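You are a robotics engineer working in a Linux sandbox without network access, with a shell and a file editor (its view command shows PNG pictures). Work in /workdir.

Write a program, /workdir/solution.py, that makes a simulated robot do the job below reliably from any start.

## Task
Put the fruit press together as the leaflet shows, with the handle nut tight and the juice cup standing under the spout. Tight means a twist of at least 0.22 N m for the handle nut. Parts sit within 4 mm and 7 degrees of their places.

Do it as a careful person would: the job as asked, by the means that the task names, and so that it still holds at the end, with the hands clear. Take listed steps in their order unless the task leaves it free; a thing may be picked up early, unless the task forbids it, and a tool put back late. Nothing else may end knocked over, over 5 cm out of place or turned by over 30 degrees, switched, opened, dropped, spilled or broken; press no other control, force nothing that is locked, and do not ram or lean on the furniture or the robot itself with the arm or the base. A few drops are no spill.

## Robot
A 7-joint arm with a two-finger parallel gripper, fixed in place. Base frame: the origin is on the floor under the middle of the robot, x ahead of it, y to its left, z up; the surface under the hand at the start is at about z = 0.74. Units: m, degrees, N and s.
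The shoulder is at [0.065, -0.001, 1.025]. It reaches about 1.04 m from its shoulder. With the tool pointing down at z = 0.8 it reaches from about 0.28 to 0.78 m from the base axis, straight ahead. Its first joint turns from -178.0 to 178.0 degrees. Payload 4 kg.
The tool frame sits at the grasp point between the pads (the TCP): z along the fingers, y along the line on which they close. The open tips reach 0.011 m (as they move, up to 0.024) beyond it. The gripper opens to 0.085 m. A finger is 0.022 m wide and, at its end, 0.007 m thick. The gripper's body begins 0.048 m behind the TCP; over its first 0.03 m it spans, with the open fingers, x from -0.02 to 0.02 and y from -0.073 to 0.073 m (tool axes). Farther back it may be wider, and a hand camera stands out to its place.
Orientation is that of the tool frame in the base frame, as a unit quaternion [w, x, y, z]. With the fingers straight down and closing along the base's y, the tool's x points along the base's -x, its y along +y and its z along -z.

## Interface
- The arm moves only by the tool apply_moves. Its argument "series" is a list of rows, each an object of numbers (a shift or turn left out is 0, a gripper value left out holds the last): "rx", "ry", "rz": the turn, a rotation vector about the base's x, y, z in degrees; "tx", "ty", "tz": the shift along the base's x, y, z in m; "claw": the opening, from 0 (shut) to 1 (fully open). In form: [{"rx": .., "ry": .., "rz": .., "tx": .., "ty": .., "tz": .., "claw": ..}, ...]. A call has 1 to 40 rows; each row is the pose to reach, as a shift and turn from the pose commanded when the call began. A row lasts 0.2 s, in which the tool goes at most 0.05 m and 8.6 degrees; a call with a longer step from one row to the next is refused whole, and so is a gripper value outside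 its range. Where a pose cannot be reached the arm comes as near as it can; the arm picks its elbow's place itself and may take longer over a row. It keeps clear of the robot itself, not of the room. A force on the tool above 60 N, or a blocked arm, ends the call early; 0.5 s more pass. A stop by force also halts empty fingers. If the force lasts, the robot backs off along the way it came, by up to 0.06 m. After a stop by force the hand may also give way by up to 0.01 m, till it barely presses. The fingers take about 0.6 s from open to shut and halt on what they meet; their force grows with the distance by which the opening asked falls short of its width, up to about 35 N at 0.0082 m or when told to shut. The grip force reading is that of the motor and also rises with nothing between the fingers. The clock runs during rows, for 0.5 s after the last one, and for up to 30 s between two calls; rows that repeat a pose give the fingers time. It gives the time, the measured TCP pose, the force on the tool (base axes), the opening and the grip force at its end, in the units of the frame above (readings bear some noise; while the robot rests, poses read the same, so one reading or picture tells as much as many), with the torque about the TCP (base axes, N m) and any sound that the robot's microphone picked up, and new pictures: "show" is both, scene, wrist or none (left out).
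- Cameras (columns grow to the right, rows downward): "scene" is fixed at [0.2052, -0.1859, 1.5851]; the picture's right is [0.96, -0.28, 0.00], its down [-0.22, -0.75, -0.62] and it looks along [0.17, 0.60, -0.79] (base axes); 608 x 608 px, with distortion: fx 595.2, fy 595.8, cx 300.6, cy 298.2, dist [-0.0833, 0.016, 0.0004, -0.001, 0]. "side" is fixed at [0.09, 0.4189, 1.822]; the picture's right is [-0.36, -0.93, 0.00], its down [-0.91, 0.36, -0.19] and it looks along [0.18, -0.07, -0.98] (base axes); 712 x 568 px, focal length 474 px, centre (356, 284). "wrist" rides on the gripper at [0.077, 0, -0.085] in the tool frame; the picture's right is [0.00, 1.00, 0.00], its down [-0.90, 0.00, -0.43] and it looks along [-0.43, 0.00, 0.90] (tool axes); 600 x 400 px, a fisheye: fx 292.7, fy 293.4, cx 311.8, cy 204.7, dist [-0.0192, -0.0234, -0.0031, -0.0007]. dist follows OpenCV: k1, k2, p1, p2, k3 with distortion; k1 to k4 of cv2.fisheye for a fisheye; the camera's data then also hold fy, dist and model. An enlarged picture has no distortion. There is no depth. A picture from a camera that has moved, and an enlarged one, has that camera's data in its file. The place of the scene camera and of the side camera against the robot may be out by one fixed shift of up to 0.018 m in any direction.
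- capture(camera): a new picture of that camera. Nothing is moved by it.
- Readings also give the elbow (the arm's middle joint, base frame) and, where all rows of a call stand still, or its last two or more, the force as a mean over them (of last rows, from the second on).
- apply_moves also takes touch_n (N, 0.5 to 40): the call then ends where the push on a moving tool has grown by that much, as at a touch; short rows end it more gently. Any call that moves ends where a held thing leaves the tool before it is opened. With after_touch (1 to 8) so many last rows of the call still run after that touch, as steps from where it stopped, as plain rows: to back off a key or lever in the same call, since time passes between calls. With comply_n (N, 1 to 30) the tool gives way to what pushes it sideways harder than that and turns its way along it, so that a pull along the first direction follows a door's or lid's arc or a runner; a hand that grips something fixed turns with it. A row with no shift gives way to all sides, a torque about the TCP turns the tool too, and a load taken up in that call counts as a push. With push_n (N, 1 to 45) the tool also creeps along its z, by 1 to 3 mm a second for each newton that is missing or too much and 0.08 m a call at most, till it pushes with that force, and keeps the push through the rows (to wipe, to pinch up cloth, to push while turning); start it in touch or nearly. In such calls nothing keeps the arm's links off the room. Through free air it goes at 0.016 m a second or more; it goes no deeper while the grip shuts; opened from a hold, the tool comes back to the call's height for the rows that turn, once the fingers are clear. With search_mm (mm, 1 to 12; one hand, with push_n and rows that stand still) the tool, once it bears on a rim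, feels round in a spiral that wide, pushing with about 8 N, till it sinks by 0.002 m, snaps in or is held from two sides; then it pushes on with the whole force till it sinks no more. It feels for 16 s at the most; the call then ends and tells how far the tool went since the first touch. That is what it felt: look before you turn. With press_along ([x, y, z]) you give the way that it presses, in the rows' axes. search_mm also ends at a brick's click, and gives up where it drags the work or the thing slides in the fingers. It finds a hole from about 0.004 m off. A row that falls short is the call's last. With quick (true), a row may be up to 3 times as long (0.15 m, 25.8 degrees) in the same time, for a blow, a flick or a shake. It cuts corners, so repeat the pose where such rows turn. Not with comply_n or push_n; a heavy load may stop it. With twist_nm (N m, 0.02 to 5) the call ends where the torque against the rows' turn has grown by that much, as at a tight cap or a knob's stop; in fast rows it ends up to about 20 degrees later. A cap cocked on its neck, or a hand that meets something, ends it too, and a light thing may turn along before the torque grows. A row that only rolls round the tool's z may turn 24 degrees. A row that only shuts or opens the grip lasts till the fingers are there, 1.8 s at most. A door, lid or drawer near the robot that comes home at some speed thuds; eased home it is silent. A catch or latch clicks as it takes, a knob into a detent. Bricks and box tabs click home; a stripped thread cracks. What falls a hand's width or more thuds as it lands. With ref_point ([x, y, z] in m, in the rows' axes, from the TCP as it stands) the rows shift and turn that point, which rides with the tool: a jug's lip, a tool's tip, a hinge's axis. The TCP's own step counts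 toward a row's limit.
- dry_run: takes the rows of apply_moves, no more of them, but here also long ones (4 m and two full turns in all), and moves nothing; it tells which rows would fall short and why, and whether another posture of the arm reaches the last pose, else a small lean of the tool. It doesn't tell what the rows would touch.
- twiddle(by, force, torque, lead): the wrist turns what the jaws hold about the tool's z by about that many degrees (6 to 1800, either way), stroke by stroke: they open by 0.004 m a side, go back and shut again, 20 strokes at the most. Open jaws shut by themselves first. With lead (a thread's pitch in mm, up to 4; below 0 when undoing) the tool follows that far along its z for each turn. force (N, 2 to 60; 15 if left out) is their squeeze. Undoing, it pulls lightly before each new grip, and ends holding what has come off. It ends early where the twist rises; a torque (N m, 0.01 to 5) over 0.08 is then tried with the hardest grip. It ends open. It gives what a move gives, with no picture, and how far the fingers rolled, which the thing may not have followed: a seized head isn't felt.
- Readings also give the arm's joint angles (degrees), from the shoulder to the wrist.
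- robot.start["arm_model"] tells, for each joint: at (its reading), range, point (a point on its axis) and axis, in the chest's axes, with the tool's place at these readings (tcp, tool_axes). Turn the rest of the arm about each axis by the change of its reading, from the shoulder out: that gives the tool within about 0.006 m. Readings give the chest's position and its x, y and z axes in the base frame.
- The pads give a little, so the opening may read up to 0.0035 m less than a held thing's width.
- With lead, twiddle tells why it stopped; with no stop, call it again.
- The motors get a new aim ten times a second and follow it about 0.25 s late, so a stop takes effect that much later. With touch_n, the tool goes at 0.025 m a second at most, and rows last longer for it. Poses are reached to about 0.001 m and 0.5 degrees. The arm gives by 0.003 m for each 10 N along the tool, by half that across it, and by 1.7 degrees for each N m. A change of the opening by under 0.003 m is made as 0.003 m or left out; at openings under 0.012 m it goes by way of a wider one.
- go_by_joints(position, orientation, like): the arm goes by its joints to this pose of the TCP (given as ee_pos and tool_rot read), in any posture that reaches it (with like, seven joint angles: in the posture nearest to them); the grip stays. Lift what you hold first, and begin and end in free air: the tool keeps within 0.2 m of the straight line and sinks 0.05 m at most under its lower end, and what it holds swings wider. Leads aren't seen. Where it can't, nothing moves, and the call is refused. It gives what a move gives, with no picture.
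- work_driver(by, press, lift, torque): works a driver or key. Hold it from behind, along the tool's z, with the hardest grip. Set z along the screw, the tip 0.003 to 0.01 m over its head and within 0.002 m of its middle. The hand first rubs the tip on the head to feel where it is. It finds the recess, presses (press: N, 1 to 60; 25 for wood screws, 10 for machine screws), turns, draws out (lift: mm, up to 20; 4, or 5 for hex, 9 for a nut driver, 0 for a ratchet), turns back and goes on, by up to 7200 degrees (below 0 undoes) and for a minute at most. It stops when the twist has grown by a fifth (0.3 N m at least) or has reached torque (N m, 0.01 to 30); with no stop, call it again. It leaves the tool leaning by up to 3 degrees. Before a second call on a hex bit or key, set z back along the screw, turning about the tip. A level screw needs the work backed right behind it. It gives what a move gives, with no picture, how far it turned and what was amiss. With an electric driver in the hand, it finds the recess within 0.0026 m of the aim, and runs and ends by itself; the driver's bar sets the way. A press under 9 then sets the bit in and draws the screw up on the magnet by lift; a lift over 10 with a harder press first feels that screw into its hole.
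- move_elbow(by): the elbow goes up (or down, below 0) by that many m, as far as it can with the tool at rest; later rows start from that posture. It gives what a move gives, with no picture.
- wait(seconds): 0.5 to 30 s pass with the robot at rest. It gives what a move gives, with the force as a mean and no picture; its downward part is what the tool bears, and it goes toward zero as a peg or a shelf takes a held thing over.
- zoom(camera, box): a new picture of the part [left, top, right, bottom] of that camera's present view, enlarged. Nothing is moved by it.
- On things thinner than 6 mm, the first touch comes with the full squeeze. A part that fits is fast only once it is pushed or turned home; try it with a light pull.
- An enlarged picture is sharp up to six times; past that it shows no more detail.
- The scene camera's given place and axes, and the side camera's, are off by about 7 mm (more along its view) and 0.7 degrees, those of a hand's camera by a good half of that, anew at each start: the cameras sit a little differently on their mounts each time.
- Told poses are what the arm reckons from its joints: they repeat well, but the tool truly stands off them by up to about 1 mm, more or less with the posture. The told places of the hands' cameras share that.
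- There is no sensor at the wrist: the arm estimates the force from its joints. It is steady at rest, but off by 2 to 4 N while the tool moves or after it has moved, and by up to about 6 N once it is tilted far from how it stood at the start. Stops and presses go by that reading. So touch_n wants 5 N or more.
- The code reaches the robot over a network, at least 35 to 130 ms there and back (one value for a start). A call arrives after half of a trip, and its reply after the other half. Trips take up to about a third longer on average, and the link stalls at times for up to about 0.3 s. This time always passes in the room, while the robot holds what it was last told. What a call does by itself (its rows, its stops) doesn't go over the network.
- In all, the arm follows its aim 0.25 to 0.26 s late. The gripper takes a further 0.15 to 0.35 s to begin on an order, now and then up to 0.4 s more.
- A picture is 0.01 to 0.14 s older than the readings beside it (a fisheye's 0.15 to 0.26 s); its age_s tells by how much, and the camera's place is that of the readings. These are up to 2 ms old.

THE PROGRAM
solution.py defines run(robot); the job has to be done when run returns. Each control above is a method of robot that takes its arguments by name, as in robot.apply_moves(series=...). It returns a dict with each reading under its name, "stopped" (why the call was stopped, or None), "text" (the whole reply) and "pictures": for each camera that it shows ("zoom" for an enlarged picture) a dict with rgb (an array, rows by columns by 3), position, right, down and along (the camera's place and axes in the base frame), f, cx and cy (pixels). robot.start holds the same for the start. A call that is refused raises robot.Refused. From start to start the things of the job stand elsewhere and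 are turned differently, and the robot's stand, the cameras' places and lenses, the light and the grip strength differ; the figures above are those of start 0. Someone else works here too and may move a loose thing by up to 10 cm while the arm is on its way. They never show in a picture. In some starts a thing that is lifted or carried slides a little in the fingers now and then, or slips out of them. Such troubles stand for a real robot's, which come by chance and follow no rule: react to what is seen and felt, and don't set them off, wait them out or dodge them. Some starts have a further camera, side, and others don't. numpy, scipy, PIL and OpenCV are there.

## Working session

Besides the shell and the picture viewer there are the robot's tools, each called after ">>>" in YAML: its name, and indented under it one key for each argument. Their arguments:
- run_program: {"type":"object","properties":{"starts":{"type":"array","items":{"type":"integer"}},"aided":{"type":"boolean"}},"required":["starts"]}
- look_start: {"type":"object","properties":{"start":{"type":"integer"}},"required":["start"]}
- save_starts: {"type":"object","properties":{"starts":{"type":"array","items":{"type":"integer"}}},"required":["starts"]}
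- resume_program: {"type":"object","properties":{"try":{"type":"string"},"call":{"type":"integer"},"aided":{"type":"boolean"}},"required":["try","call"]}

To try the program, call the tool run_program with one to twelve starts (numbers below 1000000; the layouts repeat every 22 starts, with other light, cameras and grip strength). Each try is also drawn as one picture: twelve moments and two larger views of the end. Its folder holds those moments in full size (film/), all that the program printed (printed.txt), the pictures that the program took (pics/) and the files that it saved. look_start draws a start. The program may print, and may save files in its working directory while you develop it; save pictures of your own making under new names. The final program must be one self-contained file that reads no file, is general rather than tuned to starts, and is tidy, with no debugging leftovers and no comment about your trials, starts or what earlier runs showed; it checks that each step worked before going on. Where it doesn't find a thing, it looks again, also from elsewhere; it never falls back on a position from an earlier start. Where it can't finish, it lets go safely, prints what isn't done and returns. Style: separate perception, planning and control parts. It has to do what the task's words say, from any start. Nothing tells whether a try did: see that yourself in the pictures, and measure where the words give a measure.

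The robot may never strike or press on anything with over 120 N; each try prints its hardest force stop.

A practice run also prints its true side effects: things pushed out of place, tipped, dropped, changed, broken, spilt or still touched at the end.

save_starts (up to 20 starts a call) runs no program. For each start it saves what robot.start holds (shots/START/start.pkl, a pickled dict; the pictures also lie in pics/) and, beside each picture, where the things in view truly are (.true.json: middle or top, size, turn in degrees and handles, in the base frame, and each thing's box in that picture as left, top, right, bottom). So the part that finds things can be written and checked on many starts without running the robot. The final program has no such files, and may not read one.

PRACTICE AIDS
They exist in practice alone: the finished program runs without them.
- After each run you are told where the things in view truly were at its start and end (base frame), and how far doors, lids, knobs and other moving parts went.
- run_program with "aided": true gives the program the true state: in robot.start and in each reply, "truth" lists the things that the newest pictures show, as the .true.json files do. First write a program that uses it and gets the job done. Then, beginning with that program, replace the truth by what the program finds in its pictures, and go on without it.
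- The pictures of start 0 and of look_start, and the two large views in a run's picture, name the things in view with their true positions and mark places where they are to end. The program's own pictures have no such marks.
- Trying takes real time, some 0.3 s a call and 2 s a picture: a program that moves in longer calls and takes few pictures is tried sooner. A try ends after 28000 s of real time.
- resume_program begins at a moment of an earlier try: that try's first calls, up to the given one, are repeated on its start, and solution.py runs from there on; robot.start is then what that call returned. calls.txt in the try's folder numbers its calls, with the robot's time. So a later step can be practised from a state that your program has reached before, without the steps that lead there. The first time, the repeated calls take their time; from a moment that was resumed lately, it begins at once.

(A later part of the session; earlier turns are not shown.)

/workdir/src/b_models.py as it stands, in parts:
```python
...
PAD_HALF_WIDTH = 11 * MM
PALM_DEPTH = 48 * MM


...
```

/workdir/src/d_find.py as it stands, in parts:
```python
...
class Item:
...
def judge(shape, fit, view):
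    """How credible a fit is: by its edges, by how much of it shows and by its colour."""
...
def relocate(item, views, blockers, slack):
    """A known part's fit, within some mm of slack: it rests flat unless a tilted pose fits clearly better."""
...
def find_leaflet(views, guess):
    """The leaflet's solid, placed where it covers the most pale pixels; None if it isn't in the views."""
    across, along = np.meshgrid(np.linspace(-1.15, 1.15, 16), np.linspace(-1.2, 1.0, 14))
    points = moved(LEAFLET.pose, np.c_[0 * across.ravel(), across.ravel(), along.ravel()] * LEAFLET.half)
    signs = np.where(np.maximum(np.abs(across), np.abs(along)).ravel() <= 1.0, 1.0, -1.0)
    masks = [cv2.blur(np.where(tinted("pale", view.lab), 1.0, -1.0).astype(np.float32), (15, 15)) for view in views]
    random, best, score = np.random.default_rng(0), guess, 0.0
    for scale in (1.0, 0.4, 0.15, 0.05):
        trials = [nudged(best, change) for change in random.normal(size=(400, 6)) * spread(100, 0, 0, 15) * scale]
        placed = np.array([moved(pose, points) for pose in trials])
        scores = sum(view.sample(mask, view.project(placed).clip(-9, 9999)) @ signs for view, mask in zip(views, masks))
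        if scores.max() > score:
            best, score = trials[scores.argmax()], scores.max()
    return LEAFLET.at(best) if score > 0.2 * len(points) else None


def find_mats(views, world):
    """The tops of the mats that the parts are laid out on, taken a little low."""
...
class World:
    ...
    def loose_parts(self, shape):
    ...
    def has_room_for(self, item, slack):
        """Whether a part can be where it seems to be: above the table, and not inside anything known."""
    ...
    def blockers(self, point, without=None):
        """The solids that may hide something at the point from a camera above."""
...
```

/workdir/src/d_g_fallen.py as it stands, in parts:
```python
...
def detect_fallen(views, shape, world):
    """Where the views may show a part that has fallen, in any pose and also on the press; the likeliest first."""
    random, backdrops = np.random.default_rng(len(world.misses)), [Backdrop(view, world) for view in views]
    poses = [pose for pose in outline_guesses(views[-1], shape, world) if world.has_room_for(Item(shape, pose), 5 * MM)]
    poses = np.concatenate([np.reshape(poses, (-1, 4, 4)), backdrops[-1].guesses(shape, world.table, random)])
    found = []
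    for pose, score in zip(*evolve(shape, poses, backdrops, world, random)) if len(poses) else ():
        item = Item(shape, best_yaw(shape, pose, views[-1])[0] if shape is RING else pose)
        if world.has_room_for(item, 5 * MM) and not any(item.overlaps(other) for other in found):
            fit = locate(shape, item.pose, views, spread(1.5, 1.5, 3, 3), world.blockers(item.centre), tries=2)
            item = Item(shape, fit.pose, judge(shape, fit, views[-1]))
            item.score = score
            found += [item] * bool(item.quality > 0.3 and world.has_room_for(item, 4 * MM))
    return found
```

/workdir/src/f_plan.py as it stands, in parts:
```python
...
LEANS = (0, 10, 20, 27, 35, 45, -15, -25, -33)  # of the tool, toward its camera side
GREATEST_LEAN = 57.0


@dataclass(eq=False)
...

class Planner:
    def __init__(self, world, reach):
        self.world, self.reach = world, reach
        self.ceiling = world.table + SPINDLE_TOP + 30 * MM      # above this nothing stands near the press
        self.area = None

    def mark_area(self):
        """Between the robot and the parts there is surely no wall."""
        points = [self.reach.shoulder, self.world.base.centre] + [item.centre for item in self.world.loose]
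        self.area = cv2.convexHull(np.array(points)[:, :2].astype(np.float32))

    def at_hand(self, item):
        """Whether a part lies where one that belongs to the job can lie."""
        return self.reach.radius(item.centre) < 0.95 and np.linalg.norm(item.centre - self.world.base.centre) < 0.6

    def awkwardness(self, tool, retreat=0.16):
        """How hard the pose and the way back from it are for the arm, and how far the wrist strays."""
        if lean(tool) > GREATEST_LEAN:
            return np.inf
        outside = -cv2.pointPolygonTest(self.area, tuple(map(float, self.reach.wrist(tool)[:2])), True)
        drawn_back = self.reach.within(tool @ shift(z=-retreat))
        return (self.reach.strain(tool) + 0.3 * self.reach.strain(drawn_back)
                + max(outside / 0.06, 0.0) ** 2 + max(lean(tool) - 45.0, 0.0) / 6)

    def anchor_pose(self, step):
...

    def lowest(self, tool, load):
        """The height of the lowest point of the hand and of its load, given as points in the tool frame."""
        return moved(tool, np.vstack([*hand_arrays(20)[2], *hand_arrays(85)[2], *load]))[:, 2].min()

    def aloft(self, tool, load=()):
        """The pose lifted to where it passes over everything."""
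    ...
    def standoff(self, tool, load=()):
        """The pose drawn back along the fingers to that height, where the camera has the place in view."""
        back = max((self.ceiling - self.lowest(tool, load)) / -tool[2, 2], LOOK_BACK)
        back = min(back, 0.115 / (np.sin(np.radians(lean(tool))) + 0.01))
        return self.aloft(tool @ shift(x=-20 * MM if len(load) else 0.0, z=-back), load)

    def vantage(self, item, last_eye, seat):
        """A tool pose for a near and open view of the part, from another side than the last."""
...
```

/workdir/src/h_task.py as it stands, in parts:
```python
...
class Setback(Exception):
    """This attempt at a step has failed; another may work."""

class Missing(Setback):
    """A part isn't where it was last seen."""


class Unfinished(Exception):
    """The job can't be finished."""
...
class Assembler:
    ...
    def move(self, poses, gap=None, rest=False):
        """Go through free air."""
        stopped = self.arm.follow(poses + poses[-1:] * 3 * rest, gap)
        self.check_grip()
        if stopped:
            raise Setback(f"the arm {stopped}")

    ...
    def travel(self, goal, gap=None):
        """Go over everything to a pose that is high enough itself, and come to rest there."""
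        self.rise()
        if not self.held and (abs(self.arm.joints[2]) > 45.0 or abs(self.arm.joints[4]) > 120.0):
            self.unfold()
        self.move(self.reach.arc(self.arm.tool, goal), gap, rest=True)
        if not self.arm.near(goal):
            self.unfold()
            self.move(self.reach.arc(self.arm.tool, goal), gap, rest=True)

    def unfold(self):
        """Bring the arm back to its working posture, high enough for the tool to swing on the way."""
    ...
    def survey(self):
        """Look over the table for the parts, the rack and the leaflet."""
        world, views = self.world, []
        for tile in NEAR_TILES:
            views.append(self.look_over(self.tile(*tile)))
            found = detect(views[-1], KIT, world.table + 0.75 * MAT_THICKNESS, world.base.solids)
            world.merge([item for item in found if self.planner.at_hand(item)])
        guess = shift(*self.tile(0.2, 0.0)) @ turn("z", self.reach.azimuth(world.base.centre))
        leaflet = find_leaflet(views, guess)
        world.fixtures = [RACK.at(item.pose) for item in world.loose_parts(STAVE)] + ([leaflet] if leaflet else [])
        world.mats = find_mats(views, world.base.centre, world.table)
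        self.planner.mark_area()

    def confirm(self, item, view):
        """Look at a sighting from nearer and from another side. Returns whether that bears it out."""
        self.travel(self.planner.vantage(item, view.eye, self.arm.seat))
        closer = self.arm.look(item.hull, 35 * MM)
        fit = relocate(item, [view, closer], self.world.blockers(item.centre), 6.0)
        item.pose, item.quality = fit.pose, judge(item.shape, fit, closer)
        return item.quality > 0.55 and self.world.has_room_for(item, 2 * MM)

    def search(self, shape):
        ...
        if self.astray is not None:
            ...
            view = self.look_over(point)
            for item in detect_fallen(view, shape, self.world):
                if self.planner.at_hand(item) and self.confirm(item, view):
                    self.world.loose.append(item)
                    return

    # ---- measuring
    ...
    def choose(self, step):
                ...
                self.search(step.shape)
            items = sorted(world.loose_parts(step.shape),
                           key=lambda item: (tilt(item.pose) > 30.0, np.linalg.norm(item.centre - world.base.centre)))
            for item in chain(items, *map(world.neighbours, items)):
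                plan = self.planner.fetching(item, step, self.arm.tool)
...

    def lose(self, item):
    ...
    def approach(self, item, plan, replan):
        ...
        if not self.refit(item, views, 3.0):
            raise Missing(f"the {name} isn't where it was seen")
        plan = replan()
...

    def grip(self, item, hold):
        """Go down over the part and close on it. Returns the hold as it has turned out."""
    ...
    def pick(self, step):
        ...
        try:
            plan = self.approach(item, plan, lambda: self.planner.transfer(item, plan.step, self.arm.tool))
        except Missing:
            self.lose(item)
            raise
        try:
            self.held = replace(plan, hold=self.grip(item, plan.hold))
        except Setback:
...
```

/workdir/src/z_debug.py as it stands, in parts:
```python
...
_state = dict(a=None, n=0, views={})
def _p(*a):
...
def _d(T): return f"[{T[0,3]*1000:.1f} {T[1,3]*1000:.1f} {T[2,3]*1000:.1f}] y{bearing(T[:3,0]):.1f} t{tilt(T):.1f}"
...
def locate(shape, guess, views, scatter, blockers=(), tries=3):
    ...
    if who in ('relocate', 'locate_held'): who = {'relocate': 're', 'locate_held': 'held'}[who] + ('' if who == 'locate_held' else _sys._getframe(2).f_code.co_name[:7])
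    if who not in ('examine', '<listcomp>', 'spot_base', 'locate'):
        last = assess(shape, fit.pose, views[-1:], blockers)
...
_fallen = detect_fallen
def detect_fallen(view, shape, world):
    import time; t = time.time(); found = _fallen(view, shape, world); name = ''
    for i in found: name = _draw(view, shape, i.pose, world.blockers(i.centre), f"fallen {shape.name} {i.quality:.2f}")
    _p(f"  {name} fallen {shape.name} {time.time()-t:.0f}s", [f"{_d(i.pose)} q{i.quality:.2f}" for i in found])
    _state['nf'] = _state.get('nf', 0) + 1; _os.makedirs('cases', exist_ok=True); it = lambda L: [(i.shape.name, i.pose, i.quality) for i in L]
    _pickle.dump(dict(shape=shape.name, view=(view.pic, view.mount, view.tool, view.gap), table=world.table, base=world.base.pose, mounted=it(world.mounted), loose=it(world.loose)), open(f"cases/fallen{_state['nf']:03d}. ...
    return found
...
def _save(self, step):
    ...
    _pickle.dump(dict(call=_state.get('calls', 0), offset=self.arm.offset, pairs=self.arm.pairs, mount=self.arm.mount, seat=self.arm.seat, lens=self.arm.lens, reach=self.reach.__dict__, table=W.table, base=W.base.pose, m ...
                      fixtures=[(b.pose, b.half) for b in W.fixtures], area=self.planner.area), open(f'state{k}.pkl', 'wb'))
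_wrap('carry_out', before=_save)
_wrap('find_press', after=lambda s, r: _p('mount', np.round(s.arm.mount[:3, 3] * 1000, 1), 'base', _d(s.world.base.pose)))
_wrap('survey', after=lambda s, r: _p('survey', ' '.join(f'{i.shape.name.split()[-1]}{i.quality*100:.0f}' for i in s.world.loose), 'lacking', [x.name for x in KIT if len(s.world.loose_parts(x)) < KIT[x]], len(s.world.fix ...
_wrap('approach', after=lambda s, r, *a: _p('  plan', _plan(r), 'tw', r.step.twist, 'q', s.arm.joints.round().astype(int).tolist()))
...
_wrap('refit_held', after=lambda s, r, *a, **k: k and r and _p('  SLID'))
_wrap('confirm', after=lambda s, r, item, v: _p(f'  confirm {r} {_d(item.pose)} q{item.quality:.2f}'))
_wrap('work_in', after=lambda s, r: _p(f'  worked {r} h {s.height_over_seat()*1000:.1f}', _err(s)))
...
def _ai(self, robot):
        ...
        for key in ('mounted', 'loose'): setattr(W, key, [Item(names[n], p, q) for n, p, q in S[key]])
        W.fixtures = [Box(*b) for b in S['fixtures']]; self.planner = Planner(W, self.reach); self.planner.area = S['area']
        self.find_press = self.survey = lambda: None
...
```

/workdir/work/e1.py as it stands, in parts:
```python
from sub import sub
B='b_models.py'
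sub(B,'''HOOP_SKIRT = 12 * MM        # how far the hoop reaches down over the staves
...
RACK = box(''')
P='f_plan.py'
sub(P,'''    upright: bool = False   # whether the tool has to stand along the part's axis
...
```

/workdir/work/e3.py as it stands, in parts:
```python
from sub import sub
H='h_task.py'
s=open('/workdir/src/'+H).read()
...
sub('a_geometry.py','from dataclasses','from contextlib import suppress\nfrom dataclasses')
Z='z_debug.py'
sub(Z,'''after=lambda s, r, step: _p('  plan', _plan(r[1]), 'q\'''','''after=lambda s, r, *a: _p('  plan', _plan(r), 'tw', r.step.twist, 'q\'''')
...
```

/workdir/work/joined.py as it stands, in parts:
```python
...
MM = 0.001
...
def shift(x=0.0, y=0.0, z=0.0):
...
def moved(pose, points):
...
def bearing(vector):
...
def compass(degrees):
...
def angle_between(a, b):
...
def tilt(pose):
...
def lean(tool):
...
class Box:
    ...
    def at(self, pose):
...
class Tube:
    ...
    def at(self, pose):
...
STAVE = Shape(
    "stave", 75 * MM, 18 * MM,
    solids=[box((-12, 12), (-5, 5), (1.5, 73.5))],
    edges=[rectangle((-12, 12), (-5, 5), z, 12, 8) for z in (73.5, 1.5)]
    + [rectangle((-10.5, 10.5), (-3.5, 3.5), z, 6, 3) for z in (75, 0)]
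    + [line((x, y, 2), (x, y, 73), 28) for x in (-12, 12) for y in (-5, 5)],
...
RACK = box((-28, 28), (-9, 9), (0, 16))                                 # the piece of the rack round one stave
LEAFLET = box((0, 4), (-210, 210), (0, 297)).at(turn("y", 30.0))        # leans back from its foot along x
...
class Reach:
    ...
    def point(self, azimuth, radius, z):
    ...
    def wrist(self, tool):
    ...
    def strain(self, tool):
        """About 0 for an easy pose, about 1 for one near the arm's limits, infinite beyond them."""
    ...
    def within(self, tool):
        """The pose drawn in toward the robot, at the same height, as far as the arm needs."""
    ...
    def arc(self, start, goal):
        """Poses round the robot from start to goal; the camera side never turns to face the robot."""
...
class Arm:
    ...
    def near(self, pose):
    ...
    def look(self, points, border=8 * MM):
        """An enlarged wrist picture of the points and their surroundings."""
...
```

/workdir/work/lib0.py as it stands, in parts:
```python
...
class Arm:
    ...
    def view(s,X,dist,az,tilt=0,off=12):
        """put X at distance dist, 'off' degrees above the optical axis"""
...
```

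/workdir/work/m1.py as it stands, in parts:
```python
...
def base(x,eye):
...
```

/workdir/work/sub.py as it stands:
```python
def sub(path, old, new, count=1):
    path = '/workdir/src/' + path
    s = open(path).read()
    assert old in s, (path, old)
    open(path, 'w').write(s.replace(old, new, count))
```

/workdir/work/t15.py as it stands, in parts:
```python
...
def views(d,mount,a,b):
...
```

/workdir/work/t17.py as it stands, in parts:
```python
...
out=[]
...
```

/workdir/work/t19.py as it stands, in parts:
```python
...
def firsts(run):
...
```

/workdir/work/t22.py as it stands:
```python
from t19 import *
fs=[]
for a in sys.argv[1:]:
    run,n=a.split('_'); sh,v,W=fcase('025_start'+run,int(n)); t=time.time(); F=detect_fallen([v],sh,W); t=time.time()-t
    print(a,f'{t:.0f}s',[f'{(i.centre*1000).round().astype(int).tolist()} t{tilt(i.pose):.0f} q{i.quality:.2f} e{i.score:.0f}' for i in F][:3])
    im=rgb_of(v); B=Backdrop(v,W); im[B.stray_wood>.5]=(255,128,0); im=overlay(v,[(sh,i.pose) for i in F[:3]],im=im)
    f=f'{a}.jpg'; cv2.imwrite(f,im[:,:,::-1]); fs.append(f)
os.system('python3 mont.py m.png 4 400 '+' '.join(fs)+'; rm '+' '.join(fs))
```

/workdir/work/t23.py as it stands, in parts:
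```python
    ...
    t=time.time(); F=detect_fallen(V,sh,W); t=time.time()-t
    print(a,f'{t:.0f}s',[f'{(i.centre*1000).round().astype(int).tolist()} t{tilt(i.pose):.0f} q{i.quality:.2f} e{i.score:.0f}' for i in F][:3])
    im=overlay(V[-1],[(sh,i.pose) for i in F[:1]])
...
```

```bash
cd /workdir/work; cat > ed1.py <<'EOF'
from sub import sub
sub('h_task.py', '''        leaflet = find_leaflet(views, guess)
        world.fixtures = [RACK.at(item.pose) for item in world.loose_parts(STAVE)] + ([leaflet] if leaflet else [])
        world.mats = find_mats(views, world.base.centre, world.table)
''', '''        world.leaflet, world.mats = find_leaflet(views, guess), find_mats(views, world)
        world.rack = [RACK.at(item.pose) for item in world.loose_parts(STAVE)]
''')
sub('d_find.py', '''"""The leaflet's solid, placed where it covers the most pale pixels; None if it isn't in the views."""''',
    '''"""The leaflet's solids, placed where they cover the most pale pixels; none if it isn't in the views."""''')
sub('d_find.py', "return LEAFLET.at(best) if score > 0.2 * len(points) else None", "return [LEAFLET.at(best)] if score > 0.2 * len(points) else []")
sub('h_task.py', '''    def confirm(self, item, view):
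        """Look at a sighting from nearer and from another side. Returns whether that bears it out."""
        self.travel(self.planner.vantage(item, view.eye, self.arm.seat))
        closer = self.arm.look(item.hull, 35 * MM)
        fit = relocate(item, [view, closer], self.world.blockers(item.centre), 6.0)
        item.pose, item.quality = fit.pose, judge(item.shape, fit, closer)
        return item.quality > 0.55 and self.world.has_room_for(item, 2 * MM)
''', '''    def confirm(self, sighting, view):
        """Look at a sighting from nearer and from another side. Returns the part if both views bear it out."""
        self.travel(self.planner.vantage(sighting, view.eye, self.arm.seat))
        found = detect_fallen([view, self.arm.look(sighting.hull, 50 * MM)], sighting.shape, self.world)
        return next((item for item in found if item.quality > 0.55 and self.planner.at_hand(item)), None)
''')
sub('h_task.py', '''            for item in detect_fallen(view, shape, self.world):
                if self.planner.at_hand(item) and self.confirm(item, view):
                    self.world.loose.append(item)
                    return
''', '''            for sighting in apart_in(view, filter(self.planner.at_hand, detect_fallen([view], shape, self.world)))[:3]:
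                item = self.confirm(sighting, view)
                if item:
                    self.world.loose.append(item)
                    return
''')
sub('d_g_fallen.py', '''            item = Item(shape, fit.pose, judge(shape, fit, views[-1]))
            item.score = score
            found += [item] * bool(item.quality > 0.3 and world.has_room_for(item, 4 * MM))
    return found
''', '''            item = Item(shape, fit.pose, judge(shape, fit, views[-1]) + min(score / 5000, 0.2))
            if item.quality > 0.4 and world.has_room_for(item, 4 * MM):
                found.append(item)
    return found


def apart_in(view, items):
    """The items without those that the view shows in the same place as an earlier one."""
    kept = []
    for item in items:
        if all(angle_between(item.centre - view.eye, other.centre - view.eye) > 4.0 for other in kept):
            kept.append(item)
    return kept
''')
sub('h_task.py', '''class Missing(Setback):
    """A part isn't where it was last seen."""


''', '')
sub('h_task.py', "raise Missing(", "raise Setback(", 2)
sub('h_task.py', '''        except Missing:
            self.lose(item)
            raise
        try:
''', '')
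sub('h_task.py', '''            items = sorted(world.loose_parts(step.shape),
                           key=lambda item: (tilt(item.pose) > 30.0, np.linalg.norm(item.centre - world.base.centre)))
''', '''            items = sorted(world.loose_parts(step.shape), key=self.planner.lateness)
''')
sub('f_plan.py', '''    def lowest(self, tool, load):''', '''    def lateness(self, item):
        """Of like parts the one nearest to the press goes first, unless it has been hard to grip."""
        misses = sum(np.linalg.norm(miss[:3, 3] - item.centre) < 35 * MM for miss in self.world.misses)
        return max(misses - 1, 0), np.linalg.norm(item.centre - self.world.base.centre)

    def lowest(self, tool, load):''')
# debug
sub('z_debug.py', '''def detect_fallen(view, shape, world):
    import time; t = time.time(); found = _fallen(view, shape, world); name = \'\'''', '''def detect_fallen(views, shape, world):
    import time; t = time.time(); found = _fallen(views, shape, world); name = ''; view = views[-1]''')
sub('z_debug.py', '''_p(f"  {name} fallen {shape.name} {time.time()-t:.0f}s",''', '''_p(f"  {name} fallen #{_state.get('nf', 0) + 1} x{len(views)} {shape.name} {time.time()-t:.0f}s",''')
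sub('z_debug.py', "view=(view.pic, view.mount, view.tool, view.gap), table", "view=(view.pic, view.mount, view.tool, view.gap), views=[(v.pic, v.mount, v.tool, v.gap) for v in views], table")
sub('z_debug.py', "fixtures=[(b.pose, b.half) for b in W.fixtures]", "fixtures=[(b.pose, b.half) for b in W.rack + W.leaflet]")
sub('z_debug.py', "len(s.world.fixtures),", "len(s.world.rack), len(s.world.leaflet),")
sub('z_debug.py', "W.fixtures = [Box(*b) for b in S['fixtures']];", "FX = [Box(*b) for b in S['fixtures']]; W.rack = [b for b in FX if b.half[1] < .1]; W.leaflet = [b for b in FX if b.half[1] > .1];")
sub('z_debug.py', "_p(f'  confirm {r} {_d(item.pose)} q{item.quality:.2f}')", "_p(f'  confirm {bool(r)} {_d(item.pose)} ->', r and f'{_d(r.pose)} q{r.quality:.2f}')")
sub('z_debug.py', "if who not in ('examine', '<listcomp>', 'spot_base', 'locate'):", "if who not in ('examine', '<listcomp>', 'spot_base', 'locate', 'detect_fallen'):")
EOF
python3 ed1.py; sed -i 's/ e{i.score:.0f}//' t22.py t23.py; cd ..; grep -n "def pick" -A22 src/h_task.py; cat work/t17.py; grep -n "wall\|stopped" runs/025_start6*/log.txt | head -20 | cut -c1-330
```

```text
302:    def pick(self, step):
303-        item, plan = self.choose(step)
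304-        try:
305-            plan = self.approach(item, plan, lambda: self.planner.transfer(item, plan.step, self.arm.tool))
306-            self.held = replace(plan, hold=self.grip(item, plan.hold))
307-        except Setback:
308-            self.world.misses.append(item.pose @ plan.hold.pose)
309-            self.lose(item)
310-            raise
311-        self.world.loose.remove(item)
312-        self.taken_from = item.pose
313-        way_out = self.planner.way_from_under_pan(item)
314-        if way_out.any():
315-            lifted = raised(self.arm.tool, 3 * MM)
316-            self.feel((lifted, 2 * MM), (shift(*way_out) @ lifted, 4 * MM))
317-
318-    # ---- putting down
319-
320-    def seat_pose(self):
321-        return self.planner.anchor_pose(self.held.step) @ self.held.seat
322-
323-    def tool_over_seat(self, height=0.0):
324-        """The tool pose that has the held part this high above its seat."""
from t7 import *
import json
out=[]
for run in sys.argv[1:]:
    d=f'../runs/{run}/'; W,R,P=load(d+'state0.pkl'); S0=pickle.load(open(d+'state0.pkl','rb'))
    fs=[f for f in sorted(glob.glob(d+'pics/*_zoom.png')) if int(f.split('/')[-1][:3])<=S0['call']][-7:]
    V=[]
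    for f in fs:
        j=json.load(open(f[:-3]+'json')); V.append(View(dict(j,rgb=cv2.imread(f)[:,:,::-1].copy()),S0['mount']))
    t=time.time(); M=find_mats(V,W)
    print(run,round(time.time()-t,1),[(desc(inverse(W.base.pose)@m.pose),(m.half*2000).round().tolist()) for m in M])
    for k in (0,4,6):
        v=V[k]; im=rgb_of(v); im[tinted('teal',v.lab)]//=2
        for m in M:
            c=moved(m.pose,np.array([[1,1,0],[1,-1,0],[-1,-1,0],[-1,1,0]])*m.half)+[0,0,0.0024]
            cv2.polylines(im,[v.project(c).astype(np.int32)],True,(255,255,0),1)
        cv2.imwrite(f'o{len(out)}.png',im[:,:,::-1]); out.append(f'o{len(out)}.png')
mont('m.png',6,300,out) if False else __import__('os').system('python3 mont.py m.png 4 330 '+' '.join(out))
runs/025_start62/log.txt:34:[175|c62]   ! apply_moves {} contact_force: [0.4, -1.6, -2.3] | finger_gap: 0.0 | joint angles: [64.5, 29.2, -57.9, 99.1, 56.0, 60.1, -83.3] | heard: thud | stopped in row 12: the held thing left the tool; the commanded pose is now the measured one
runs/025_start62/log.txt:150:[457|c181]   ! apply_moves {'touch_n': 16.0} contact_force: [-1.3, 1.3, -1.8] | finger_gap: 0.01 | joint angles: [58.4, 39.5, -28.9, 79.9, 30.3, 62.8, -84.0] | stopped in row 18: the force on the tool changed by as much as was asked; the commanded pose now lies on the row's line, as far along as the 
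runs/025_start62/log.txt:255:[700|c278]   ! apply_moves {'touch_n': 16.0} contact_force: [0.3, -0.4, -0.4] | finger_gap: 0.01 | joint angles: [48.2, 44.6, -47.1, 76.2, 33.1, 72.7, -49.7] | stopped in row 12: the force on the tool changed by as much as was asked; the commanded pose now lies on the row's line, as far along as the 
runs/025_start62/log.txt:265:[712|c286]   ! apply_moves {'touch_n': 16.0} contact_force: [-0.4, -0.2, 0.3] | finger_gap: 0.01 | joint angles: [47.4, 42.4, -46.4, 80.4, 33.3, 67.7, -50.9] | stopped in row 12: the force on the tool changed by as much as was asked; the commanded pose now lies on the row's line, as far along as the 
runs/025_start62/log.txt:276:[724|c294]   ! apply_moves {'touch_n': 16.0} contact_force: [-0.9, -0.1, 0.0] | finger_gap: 0.01 | joint angles: [47.4, 40.2, -45.4, 84.2, 34.2, 63.4, -52.4] | stopped in row 12: the force on the tool changed by as much as was asked; the commanded pose now lies on the row's line, as far along as the 
runs/025_start62/log.txt:284:[736|c299]   ! apply_moves {'touch_n': 8.0} contact_force: [-1.4, 0.4, -1.0] | finger_gap: 0.01 | joint angles: [64.6, 47.5, -48.3, 95.8, 47.2, 48.5, -41.3] | stopped in row 27: the force on the tool changed by as much as was asked; the commanded pose now lies on the row's line, as far along as the t
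runs/025_start62/log.txt:292:[766|c312]   ! apply_moves {} contact_force: [0.7, 0.4, -3.2] | finger_gap: 0.0 | joint angles: [73.8, 10.1, -22.2, 102.8, 20.0, 43.8, -34.3] | heard: thud | stopped in row 4: the held thing left the tool; the commanded pose is now the measured one
runs/025_start62/log.txt:309:[810|c330]   ! apply_moves {'touch_n': 16.0} contact_force: [-1.1, 0.8, 0.2] | finger_gap: 0.01 | joint angles: [66.5, 31.2, -13.6, 88.6, 15.6, 52.8, -39.3] | stopped in row 10: the force on the tool changed by as much as was asked; the commanded pose now lies on the row's line, as far along as the t
runs/025_start62/log.txt:319:[822|c338]   ! apply_moves {'touch_n': 16.0} contact_force: [-0.3, -0.5, -0.6] | finger_gap: 0.01 | joint angles: [66.1, 29.3, -13.5, 92.9, 16.4, 47.0, -40.4] | stopped in row 10: the force on the tool changed by as much as was asked; the commanded pose now lies on the row's line, as far along as the
runs/025_start62/log.txt:330:[835|c346]   ! apply_moves {'touch_n': 16.0} contact_force: [-0.2, -1.1, -0.3] | finger_gap: 0.01 | joint angles: [65.9, 27.8, -13.4, 96.2, 17.3, 42.6, -41.7] | stopped in row 12: the force on the tool changed by as much as was asked; the commanded pose now lies on the row's line, as far along as the
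runs/025_start62/log.txt:338:[848|c351]   ! apply_moves {'touch_n': 8.0} contact_force: [0.3, 0.3, -1.5] | finger_gap: 0.01 | joint angles: [80.0, 35.0, -18.1, 107.5, 23.6, 22.0, -23.7] | stopped in row 26: the force on the tool changed by as much as was asked; the commanded pose now lies on the row's line, as far along as the t
runs/025_start62/log.txt:351:[878|c367]   ! apply_moves {'touch_n': 16.0} contact_force: [0.7, 0.1, -1.8] | finger_gap: 0.01 | joint angles: [73.7, 25.0, -9.1, 108.1, 39.7, 29.1, -66.5] | stopped in row 10: the force on the tool changed by as much as was asked; the commanded pose now lies on the row's line, as far along as the t
runs/025_start62/log.txt:361:[890|c375]   ! apply_moves {'touch_n': 16.0} contact_force: [0.1, -0.9, -1.9] | finger_gap: 0.01 | joint angles: [76.9, 24.7, -6.7, 110.5, 46.9, 27.0, -74.7] | stopped in row 11: the force on the tool changed by as much as was asked; the commanded pose now lies on the row's line, as far along as the 
runs/025_start62/log.txt:372:[903|c383]   ! apply_moves {'touch_n': 16.0} contact_force: [0.0, -1.2, -1.4] | finger_gap: 0.01 | joint angles: [76.4, 24.5, -7.1, 111.2, 48.0, 26.1, -75.5] | stopped in row 11: the force on the tool changed by as much as was asked; the commanded pose now lies on the row's line, as far along as the 
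runs/025_start62/log.txt:380:[915|c388]   ! apply_moves {'touch_n': 8.0} contact_force: [1.3, -0.2, -1.2] | finger_gap: 0.01 | joint angles: [81.9, 45.0, -13.3, 93.3, 35.9, 14.8, -31.3] | stopped in row 26: the force on the tool changed by as much as was asked; the commanded pose now lies on the row's line, as far along as the t
runs/025_start62/log.txt:393:[946|c404]   ! apply_moves {'touch_n': 16.0} contact_force: [-0.5, -1.0, -2.2] | finger_gap: 0.01 | joint angles: [74.8, 24.7, -7.1, 108.4, 37.5, 27.8, -64.6] | stopped in row 11: the force on the tool changed by as much as was asked; the commanded pose now lies on the row's line, as far along as the
runs/025_start62/log.txt:403:[958|c412]   ! apply_moves {'touch_n': 16.0} contact_force: [0.7, -2.1, -1.7] | finger_gap: 0.01 | joint angles: [77.6, 24.6, -5.6, 110.1, 44.9, 27.0, -72.8] | stopped in row 10: the force on the tool changed by as much as was asked; the commanded pose now lies on the row's line, as far along as the 
runs/025_start62/log.txt:414:[970|c420]   ! apply_moves {'touch_n': 16.0} contact_force: [0.4, -1.2, -0.1] | finger_gap: 0.01 | joint angles: [77.8, 24.6, -5.8, 110.9, 48.0, 26.6, -76.0] | stopped in row 11: the force on the tool changed by as much as was asked; the commanded pose now lies on the row's line, as far along as the 
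runs/025_start62/log.txt:422:[982|c425]   ! apply_moves {'touch_n': 8.0} contact_force: [-1.3, -0.4, -2.6] | finger_gap: 0.01 | joint angles: [83.2, 44.8, -11.5, 93.8, 34.9, 13.5, -30.8] | stopped in row 26: the force on the tool changed by as much as was asked; the commanded pose now lies on the row's line, as far along as the 
runs/025_start62/log.txt:435:[1012|c441]   ! apply_moves {'touch_n': 16.0} contact_force: [-1.5, -0.6, -0.6] | finger_gap: 0.01 | joint angles: [76.8, 25.1, -5.9, 108.0, 39.0, 28.9, -66.2] | stopped in row 11: the force on the tool changed by as much as was asked; the commanded pose now lies on the row's line, as far along as th
```

```bash
cd /workdir; grep -n "X move\|X pick\|the arm stopped" runs/025_start6*/log.txt | cut -c1-250 | head -20; grep -h RESULT runs/025_start6*/log.txt; python3 work/mont.py work/m.png 2 600 start0/pics/000_scene.png start0/pics/000_side.png
```

```text
runs/025_start62/log.txt:9:[105|c32]   X move the socket ring slipped out of the hand
runs/025_start62/log.txt:35:[178|c62]   X move the drain disc slipped out of the hand
runs/025_start62/log.txt:47:[216|c78]   X move the drain disc slipped out of the hand
runs/025_start62/log.txt:77:[293|c114]   X move the stave slipped out of the hand
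runs/025_start62/log.txt:106:[366|c145]   X move the stave slipped out of the hand
runs/025_start62/log.txt:171:[498|c202]   X move the stave slipped out of the hand
runs/025_start62/log.txt:203:[577|c234]   X move the stave slipped out of the hand
runs/025_start62/log.txt:293:[768|c312]   X move the stave slipped out of the hand
runs/025_start62/log.txt:535:[1198|c530]   X move the stave slipped out of the hand
runs/025_start62/log.txt:562:[1274|c561]   X move the stave slipped out of the hand
runs/025_start62/log.txt:598:[1436|c604]   X move the stave slipped out of the hand
runs/025_start62/log.txt:652:[1612|c656]   X move the arm stopped in row 3: the arm was blocked (forearm on something outside); the commanded pose is now the measured one
runs/025_start62/log.txt:665:[1665|c668]   X move the arm stopped in row 9: the arm was blocked (forearm on something outside); the commanded pose is now the measured one
runs/025_start62/log.txt:667:[1669|c669]   X move the arm stopped in row 2: the arm was blocked (forearm on something outside); the commanded pose is now the measured one
runs/025_start62/log.txt:669:[1674|c670]   X move the arm stopped in row 2: the arm was blocked; the commanded pose is now the measured one
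runs/025_start62/log.txt:671:[1678|c671]   X move the arm stopped in row 2: the arm was blocked (forearm on something outside); the commanded pose is now the measured one
runs/025_start62/log.txt:673:[1682|c672]   X move the arm stopped in row 2: the arm was blocked; the commanded pose is now the measured one
runs/025_start62/log.txt:675:[1686|c673]   X move the arm stopped in row 2: the arm was blocked; the commanded pose is now the measured one
runs/025_start62/log.txt:677:[1691|c674]   X move the arm stopped in row 2: the arm was blocked (forearm on something outside); the commanded pose is now the measured one
runs/025_start62/log.txt:679:[1694|c675]   X move the arm stopped in row 2: the arm was blocked (forearm on something outside); the commanded pose is now the measured one
[156|c55] RESULT socket ring OK picks 2 time 74
[271|c101] RESULT drain disc OK picks 3 time 114
[348|c136] RESULT stave OK picks 2 time 78
[481|c193] RESULT stave OK picks 2 time 132
[559|c225] RESULT stave OK picks 2 time 78
[1178|c520] RESULT stave OK picks 9 time 619
[1256|c552] RESULT stave OK picks 2 time 78
[1414|c594] RESULT stave OK picks 2 time 157
[1593|c651] RESULT stave OK picks 3 time 179
[1738|c686] RESULT stave FAIL the stave couldn't be put in its place picks 20 time 145
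[1826|c707] RESULT stave FAIL the stave couldn't be put in its place picks 20 time 89
[1917|c728] RESULT stave FAIL the stave couldn't be put in its place picks 20 time 90
[1993|c763] RESULT top hoop OK picks 2 time 76
[2062|c795] RESULT pressing plate OK picks 2 time 69
[2123|c827] RESULT spacer block OK picks 2 time 61
[2186|c860] RESULT spacer block OK picks 2 time 63
[2248|c892] RESULT spacer block OK picks 2 time 62
[2505|c1003] RESULT washer OK picks 4 time 257
[2573|c1036] RESULT handle nut OK picks 2 time 68
[2640|c1070] RESULT juice cup OK picks 2 time 66
[155|c55] RESULT socket ring OK picks 2 time 72
[240|c91] RESULT drain disc OK picks 2 time 85
[402|c137] RESULT stave OK picks 2 time 162
[478|c170] RESULT stave OK picks 2 time 76
[561|c203] RESULT stave OK picks 2 time 83
[663|c241] RESULT stave OK picks 2 time 101
[821|c284] RESULT stave OK picks 2 time 159
[959|c333] RESULT stave OK picks 2 time 138
[1082|c373] RESULT stave OK picks 2 time 123
[1435|c431] RESULT stave FAIL the stave couldn't be put in its place picks 20 time 353
[1507|c452] RESULT stave FAIL the stave couldn't be put in its place picks 20 time 72
[1576|c473] RESULT stave FAIL the stave couldn't be put in its place picks 20 time 69
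[1738|c547] RESULT top hoop OK picks 2 time 161
[1977|c664] RESULT pressing plate OK picks 4 time 240
[2056|c702] RESULT spacer block OK picks 3 time 78
[2134|c740] RESULT spacer block OK picks 3 time 78
[2541|c867] RESULT spacer block FAIL there is no spacer block that the hand can get at picks 1 time 408
[2995|c1028] RESULT washer FAIL there is no washer that the hand can get at picks 2 time 454
[3062|c1061] RESULT handle nut OK picks 2 time 67
[3520|c1214] RESULT juice cup FAIL there is no juice cup that the hand can get at picks 2 time 459
```

View /workdir/work/m.png

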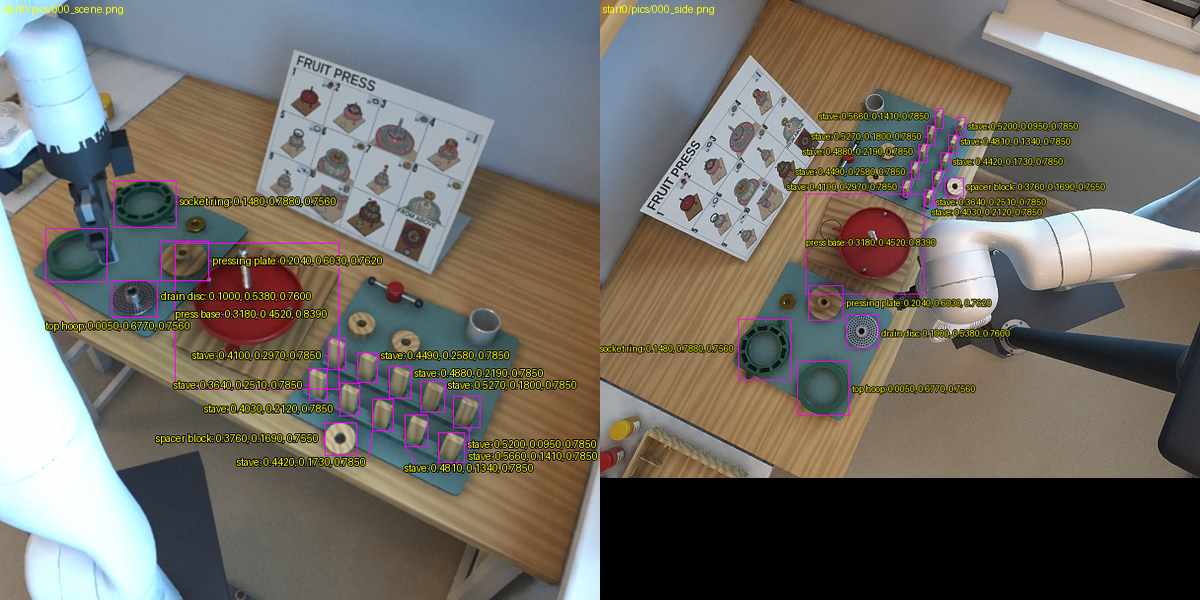

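```bash
cd /workdir; for r in runs/0{07,11,19,20,21,22,23,24}_*; do echo "$r: $(grep -h 'slipped out' $r/log.txt 2>/dev/null | grep ' X ' | sed 's/.*X [a-z_]* the //; s/ slipped.*//' | tr '\n' ',') steps $(grep -c STEP $r/log.txt 2>/dev/null)"; done
cd work; cat > ed2.py <<'EOF'
from sub import sub
sub('f_plan.py', '''        self.area = None

    def mark_area(self):
        """Between the robot and the parts there is surely no wall."""
        points = [self.reach.shoulder, self.world.base.centre] + [item.centre for item in self.world.loose]
        self.area = cv2.convexHull(np.array(points)[:, :2].astype(np.float32))
''', '''        self.area = None

    def mark_area(self):
        """Between the robot, the mats and the parts there is surely no wall."""
        points = [self.reach.shoulder] + [item.hull for item in self.world.items] + [m.corners for m in self.world.mats]
        self.area = cv2.convexHull(np.float32(np.vstack(points)[:, :2]))

    def outside(self, point):
        return -np.inf if self.area is None else -cv2.pointPolygonTest(self.area, tuple(point[:2].tolist()), True)

    def straying(self, tool):
        """By how much the wrist or the camera stands too far outside that area."""
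        return max(self.outside(self.reach.wrist(tool)), self.outside(moved(tool, CAMERA_MIDDLE))) - WALL_ROOM

    def fenced(self, tool):
        """The pose moved toward the press as far as it takes to keep clear of walls."""
        inward = compass(bearing(self.world.base.centre - tool[:3, 3]))
        return shift(*1.2 * max(self.straying(tool), 0.0) * inward) @ tool
''')
sub('f_plan.py', '''        if lean(tool) > GREATEST_LEAN:
            return np.inf
        outside = -cv2.pointPolygonTest(self.area, tuple(map(float, self.reach.wrist(tool)[:2])), True)
        drawn_back = self.reach.within(tool @ shift(z=-retreat))
        return (self.reach.strain(tool) + 0.3 * self.reach.strain(drawn_back)
                + max(outside / 0.06, 0.0) ** 2 + max(lean(tool) - 45.0, 0.0) / 6)
''', '''        if lean(tool) > GREATEST_LEAN or max(self.straying(tool), self.straying(drawn_back(tool, 1.4 * retreat))) > 0.0:
            return np.inf
        return (self.reach.strain(tool) + 0.3 * self.reach.strain(self.reach.within(drawn_back(tool, retreat)))
                + max(self.outside(self.reach.wrist(tool)) / 0.06 + 0.5, 0.0) ** 2 + max(lean(tool) - 45.0, 0.0) / 6)
''')
sub('f_plan.py', '''        back = min(back, 0.115 / (np.sin(np.radians(lean(tool))) + 0.01))
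        return self.aloft(tool @ shift(x=-20 * MM if len(load) else 0.0, z=-back), load)
''', '''        return self.aloft(drawn_back(tool, back) @ shift(x=-20 * MM if len(load) else 0.0), load)
''')
sub('f_plan.py', '''GREATEST_LEAN = 57.0
''', '''GREATEST_LEAN = 57.0
WALL_ROOM = 55 * MM                             # so far the wrist may go outside the area with the parts
''')
sub('f_plan.py', '''class Planner:
''', '''def drawn_back(tool, length):
    """The pose drawn back along the fingers, but not so far that it strays much sideways."""
    return tool @ shift(z=-min(length, 0.115 / (np.sin(np.radians(lean(tool))) + 0.01)))


class Planner:
''')
sub('b_models.py', '''PALM_DEPTH = 48 * MM
''', '''CAMERA_MIDDLE = np.array([54.0, 0.0, -100.0]) * MM
''')
sub('h_task.py', '''        self.move(self.reach.arc(self.arm.tool, goal), gap, rest=True)
        if not self.arm.near(goal):
            self.unfold()
            self.move(self.reach.arc(self.arm.tool, goal), gap, rest=True)
''', '''        self.move(self.planner.route(self.arm.tool, goal), gap, rest=True)
        if not self.arm.near(self.planner.fenced(goal)):
            self.unfold()
            self.move(self.planner.route(self.arm.tool, goal), gap, rest=True)
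''')
sub('f_plan.py', '''    def at_hand(self, item):''', '''    def route(self, start, goal):
        return [self.fenced(pose) for pose in self.reach.arc(start, goal)]

    def at_hand(self, item):''')
EOF
python3 ed2.py; cd ..; grep -n "PALM_DEPTH\|PAD_HALF_WIDTH" src/*.py
```

```text
runs/007_start0:  steps 
runs/007_start10:  steps 
runs/007_start14:  steps 
runs/007_start17:  steps 
runs/007_start3:  steps 
runs/007_start7:  steps 
runs/011_start0:  steps 20
runs/011_start10:  steps 20
runs/011_start3:  steps 19
runs/011_start7:  steps 19
runs/019_start23:  steps 20
runs/019_start24: socket ring,stave, steps 11
runs/019_start25: stave, steps 11
runs/019_start27:  steps 7
runs/019_start28:  steps 20
runs/019_start29:  steps 7
runs/019_start31:  steps 20
runs/019_start33: spacer block, steps 20
runs/019_start34:  steps 20
runs/019_start35: stave, steps 20
runs/019_start36:  steps 11
runs/019_start39:  steps 20
runs/020_start35:  steps 0
runs/021_start23:  steps 20
runs/021_start24: stave,stave,stave, steps 20
runs/021_start25: stave,pressing plate,spacer block, steps 20
runs/021_start34:  steps 20
runs/021_start35:  steps 20
runs/021_start36:  steps 20
runs/022_start23:  steps 10
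runs/023_start23:  steps 0
runs/023_start25:  steps 0
runs/024_start48:  steps 20
runs/024_start52: drain disc,stave, steps 12
runs/024_start59: washer, steps 20
runs/024_start60:  steps 20
src/b_models.py:134:PAD_HALF_WIDTH = 11 * MM
```

```bash
cd /workdir; sed -i '/^PAD_HALF_WIDTH/d' src/b_models.py; cd work; python3 - <<'EOF'
from t19 import *
for run in ('025_start62','025_start63'):
    print(run,[f for f in firsts(run) if f[1]!='stave'])
EOF
grep -n "fallen" ../runs/025_start63/log.txt | awk '{n++; print n, $0}' | grep -i "spacer\|washer\|cup" | cut -c1-150 | head -70; ls ../runs/025_start63 | head -40 | tr '\n' ' '
```

```text
025_start62 [(1, 'socket ring'), (3, 'drain disc'), (26, 'top hoop'), (27, 'pressing plate'), (28, 'spacer block'), (29, 'spacer block'), (30, 'spacer block'), (32, 'washer'), (41, 'handle nut'), (42, 'juice cup')]
025_start63 [(1, 'socket ring'), (2, 'drain disc'), (41, 'top hoop'), (51, 'pressing plate'), (53, 'spacer block'), (55, 'spacer block'), (116, 'washer'), (166, 'handle nut'), (167, 'juice cup')]
52 666:[1984|c668]   v196 fallen spacer block 4s ['[395.0 391.9 745.0] y0.1 t5.6 q0.81', '[395.7 391.2 745.9] y150.0 t9.5 q0.81', '[394.8 391.9 746.9]
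53 676:[2014|c682]   v200 fallen spacer block 4s ['[389.7 393.7 747.5] y0.0 t2.8 q0.82', '[389.3 393.9 746.4] y-0.0 t1.0 q0.81', '[390.0 394.2 747.1] 
54 699:[2063|c706]   v210 fallen spacer block 4s ['[443.9 312.6 743.0] y0.2 t7.3 q0.84', '[443.8 312.9 745.4] y0.2 t7.5 q0.82', '[444.3 312.8 744.4] y
55 709:[2094|c720]   v214 fallen spacer block 5s ['[235.9 484.2 889.1] y59.3 t27.3 q0.79', '[167.5 434.9 843.6] y29.9 t13.6 q0.60', '[167.3 434.5 843.
56 732:[2137|c742]    fallen spacer block 3s []
57 733:[2143|c744]    fallen spacer block 3s []
58 734:[2149|c746]    fallen spacer block 3s []
59 735:[2155|c748]    fallen spacer block 3s []
60 736:[2161|c750]    fallen spacer block 3s []
61 737:[2167|c752]    fallen spacer block 2s []
62 738:[2172|c754]    fallen spacer block 4s []
63 739:[2179|c756]   v223 fallen spacer block 3s ['[163.9 433.9 808.4] y-0.7 t13.3 q0.50']
64 743:[2190|c760]    fallen spacer block 3s []
65 744:[2196|c762]    fallen spacer block 3s []
66 745:[2202|c764]    fallen spacer block 4s []
67 746:[2208|c766]    fallen spacer block 3s []
68 747:[2214|c768]    fallen spacer block 4s []
69 748:[2221|c770]    fallen spacer block 3s []
70 749:[2227|c772]    fallen spacer block 3s []
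71 751:[2233|c774]    fallen spacer block 4s []
72 752:[2239|c776]    fallen spacer block 3s []
73 753:[2245|c778]    fallen spacer block 3s []
74 754:[2251|c780]    fallen spacer block 3s []
75 755:[2257|c782]    fallen spacer block 3s []
76 756:[2263|c784]    fallen spacer block 2s []
77 757:[2268|c786]    fallen spacer block 4s []
78 758:[2275|c788]    fallen spacer block 4s []
79 759:[2283|c790]   v225 fallen spacer block 2s ['[-181.8 701.5 768.4] y116.5 t60.8 q0.58']
80 763:[2292|c794]    fallen spacer block 3s []
81 764:[2298|c796]    fallen spacer block 4s []
82 765:[2304|c798]    fallen spacer block 3s []
83 766:[2310|c800]    fallen spacer block 4s []
84 767:[2316|c802]    fallen spacer block 3s []
85 768:[2323|c804]    fallen spacer block 3s []
86 770:[2329|c806]    fallen spacer block 4s []
87 771:[2336|c808]    fallen spacer block 4s []
88 772:[2342|c810]    fallen spacer block 4s []
89 773:[2349|c812]    fallen spacer block 3s []
90 774:[2356|c814]    fallen spacer block 4s []
91 775:[2363|c816]    fallen spacer block 3s []
92 776:[2368|c818]    fallen spacer block 5s []
93 777:[2375|c820]    fallen spacer block 5s []
94 778:[2383|c822]    fallen spacer block 3s []
95 779:[2389|c824]    fallen spacer block 4s []
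96 780:[2396|c826]    fallen spacer block 5s []
97 781:[2403|c828]    fallen spacer block 4s []
98 782:[2410|c830]    fallen spacer block 4s []
99 783:[2417|c832]    fallen spacer block 4s []
100 784:[2425|c834]    fallen spacer block 4s []
101 786:[2431|c836]    fallen spacer block 4s []
102 787:[2438|c838]    fallen spacer block 4s []
103 788:[2445|c840]    fallen spacer block 4s []
104 789:[2452|c842]    fallen spacer block 4s []
105 790:[2459|c844]    fallen spacer block 4s []
106 791:[2466|c846]    fallen spacer block 3s []
107 792:[2472|c848]    fallen spacer block 5s []
108 793:[2479|c850]    fallen spacer block 4s []
109 794:[2487|c852]    fallen spacer block 4s []
110 795:[2494|c854]    fallen spacer block 4s []
111 796:[2501|c856]   v227 fallen spacer block 4s ['[358.5 816.7 748.4] y30.3 t12.4 q0.51']
112 800:[2514|c860]    fallen spacer block 4s []
113 801:[2521|c862]    fallen spacer block 5s []
114 802:[2528|c864]    fallen spacer block 4s []
115 803:[2536|c866]    fallen spacer block 4s []
116 818:[2572|c883]   v233 fallen washer 4s ['[171.5 442.0 853.8] y0.2 t17.9 q0.54', '[179.9 449.3 889.3] y-150.6 t9.9 q0.50']
117 825:[2586|c889]   v236 fallen washer 4s ['[180.3 448.9 888.9] y-150.6 t10.4 q0.50']
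118 829:[2596|c893]   v238 fallen washer 3s ['[239.6 514.9 913.5] y-120.0 t37.8 q0.50']
119 833:[2606|c897]   v240 fallen washer 5s ['[238.5 524.2 909.5] y149.8 t21.8 q0.56']
120 837:[2619|c901]   v242 fallen washer 5s ['[248.9 521.2 912.5] y-0.8 t22.5 q0.58']
121 842:[2631|c905]    fallen washer 3s []
calls.txt cases film film.png fits log.txt pics printed.txt solution.py state0.pkl state1.pkl state10.pkl state11.pkl state12.pkl state13.pkl state14.pkl state2.pkl state3.pkl state4.pkl state5.pkl state6.pkl state7.pkl state8.pkl state9.pkl track.txt 
```

```bash
cd /workdir/work; python3 t22.py 63_55 63_56 63_116 63_117 63_167 63_168 62_32 62_33 2>&1 | cut -c1-260; ls ../runs/025_start63/film | tr '\n' ' '
```

```text
63_55 5s ['[236, 488, 896] t27 q0.93', '[164, 430, 814] t12 q0.65', '[208, 706, 763] t31 q0.43']
63_56 6s ['[429, 206, 768] t97 q0.49']
63_116 5s ['[201, 485, 898] t98 q0.48', '[242, 519, 924] t5 q0.85', '[178, 449, 888] t26 q0.54']
63_117 6s ['[202, 494, 915] t74 q0.44', '[242, 519, 923] t7 q0.83']
63_167 5s ['[341, 260, 787] t74 q0.47', '[370, 226, 776] t74 q0.40', '[430, 361, 781] t87 q0.62']
63_168 5s ['[392, 552, 796] t68 q0.60', '[357, 240, 778] t73 q0.47', '[326, 270, 773] t73 q0.42']
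62_32 5s ['[201, 429, 809] t51 q0.43', '[213, 436, 847] t16 q0.59', '[231, 705, 758] t113 q0.43']
62_33 4s ['[202, 429, 824] t100 q0.57', '[239, 688, 780] t116 q0.43']
00_0s.png 01_56s.png 02_161s.png 03_261s.png 04_441s.png 05_888s.png 06_1118s.png 07_1549s.png 08_1914s.png 09_2368s.png 10_3237s.png 11_3520s.png 
```

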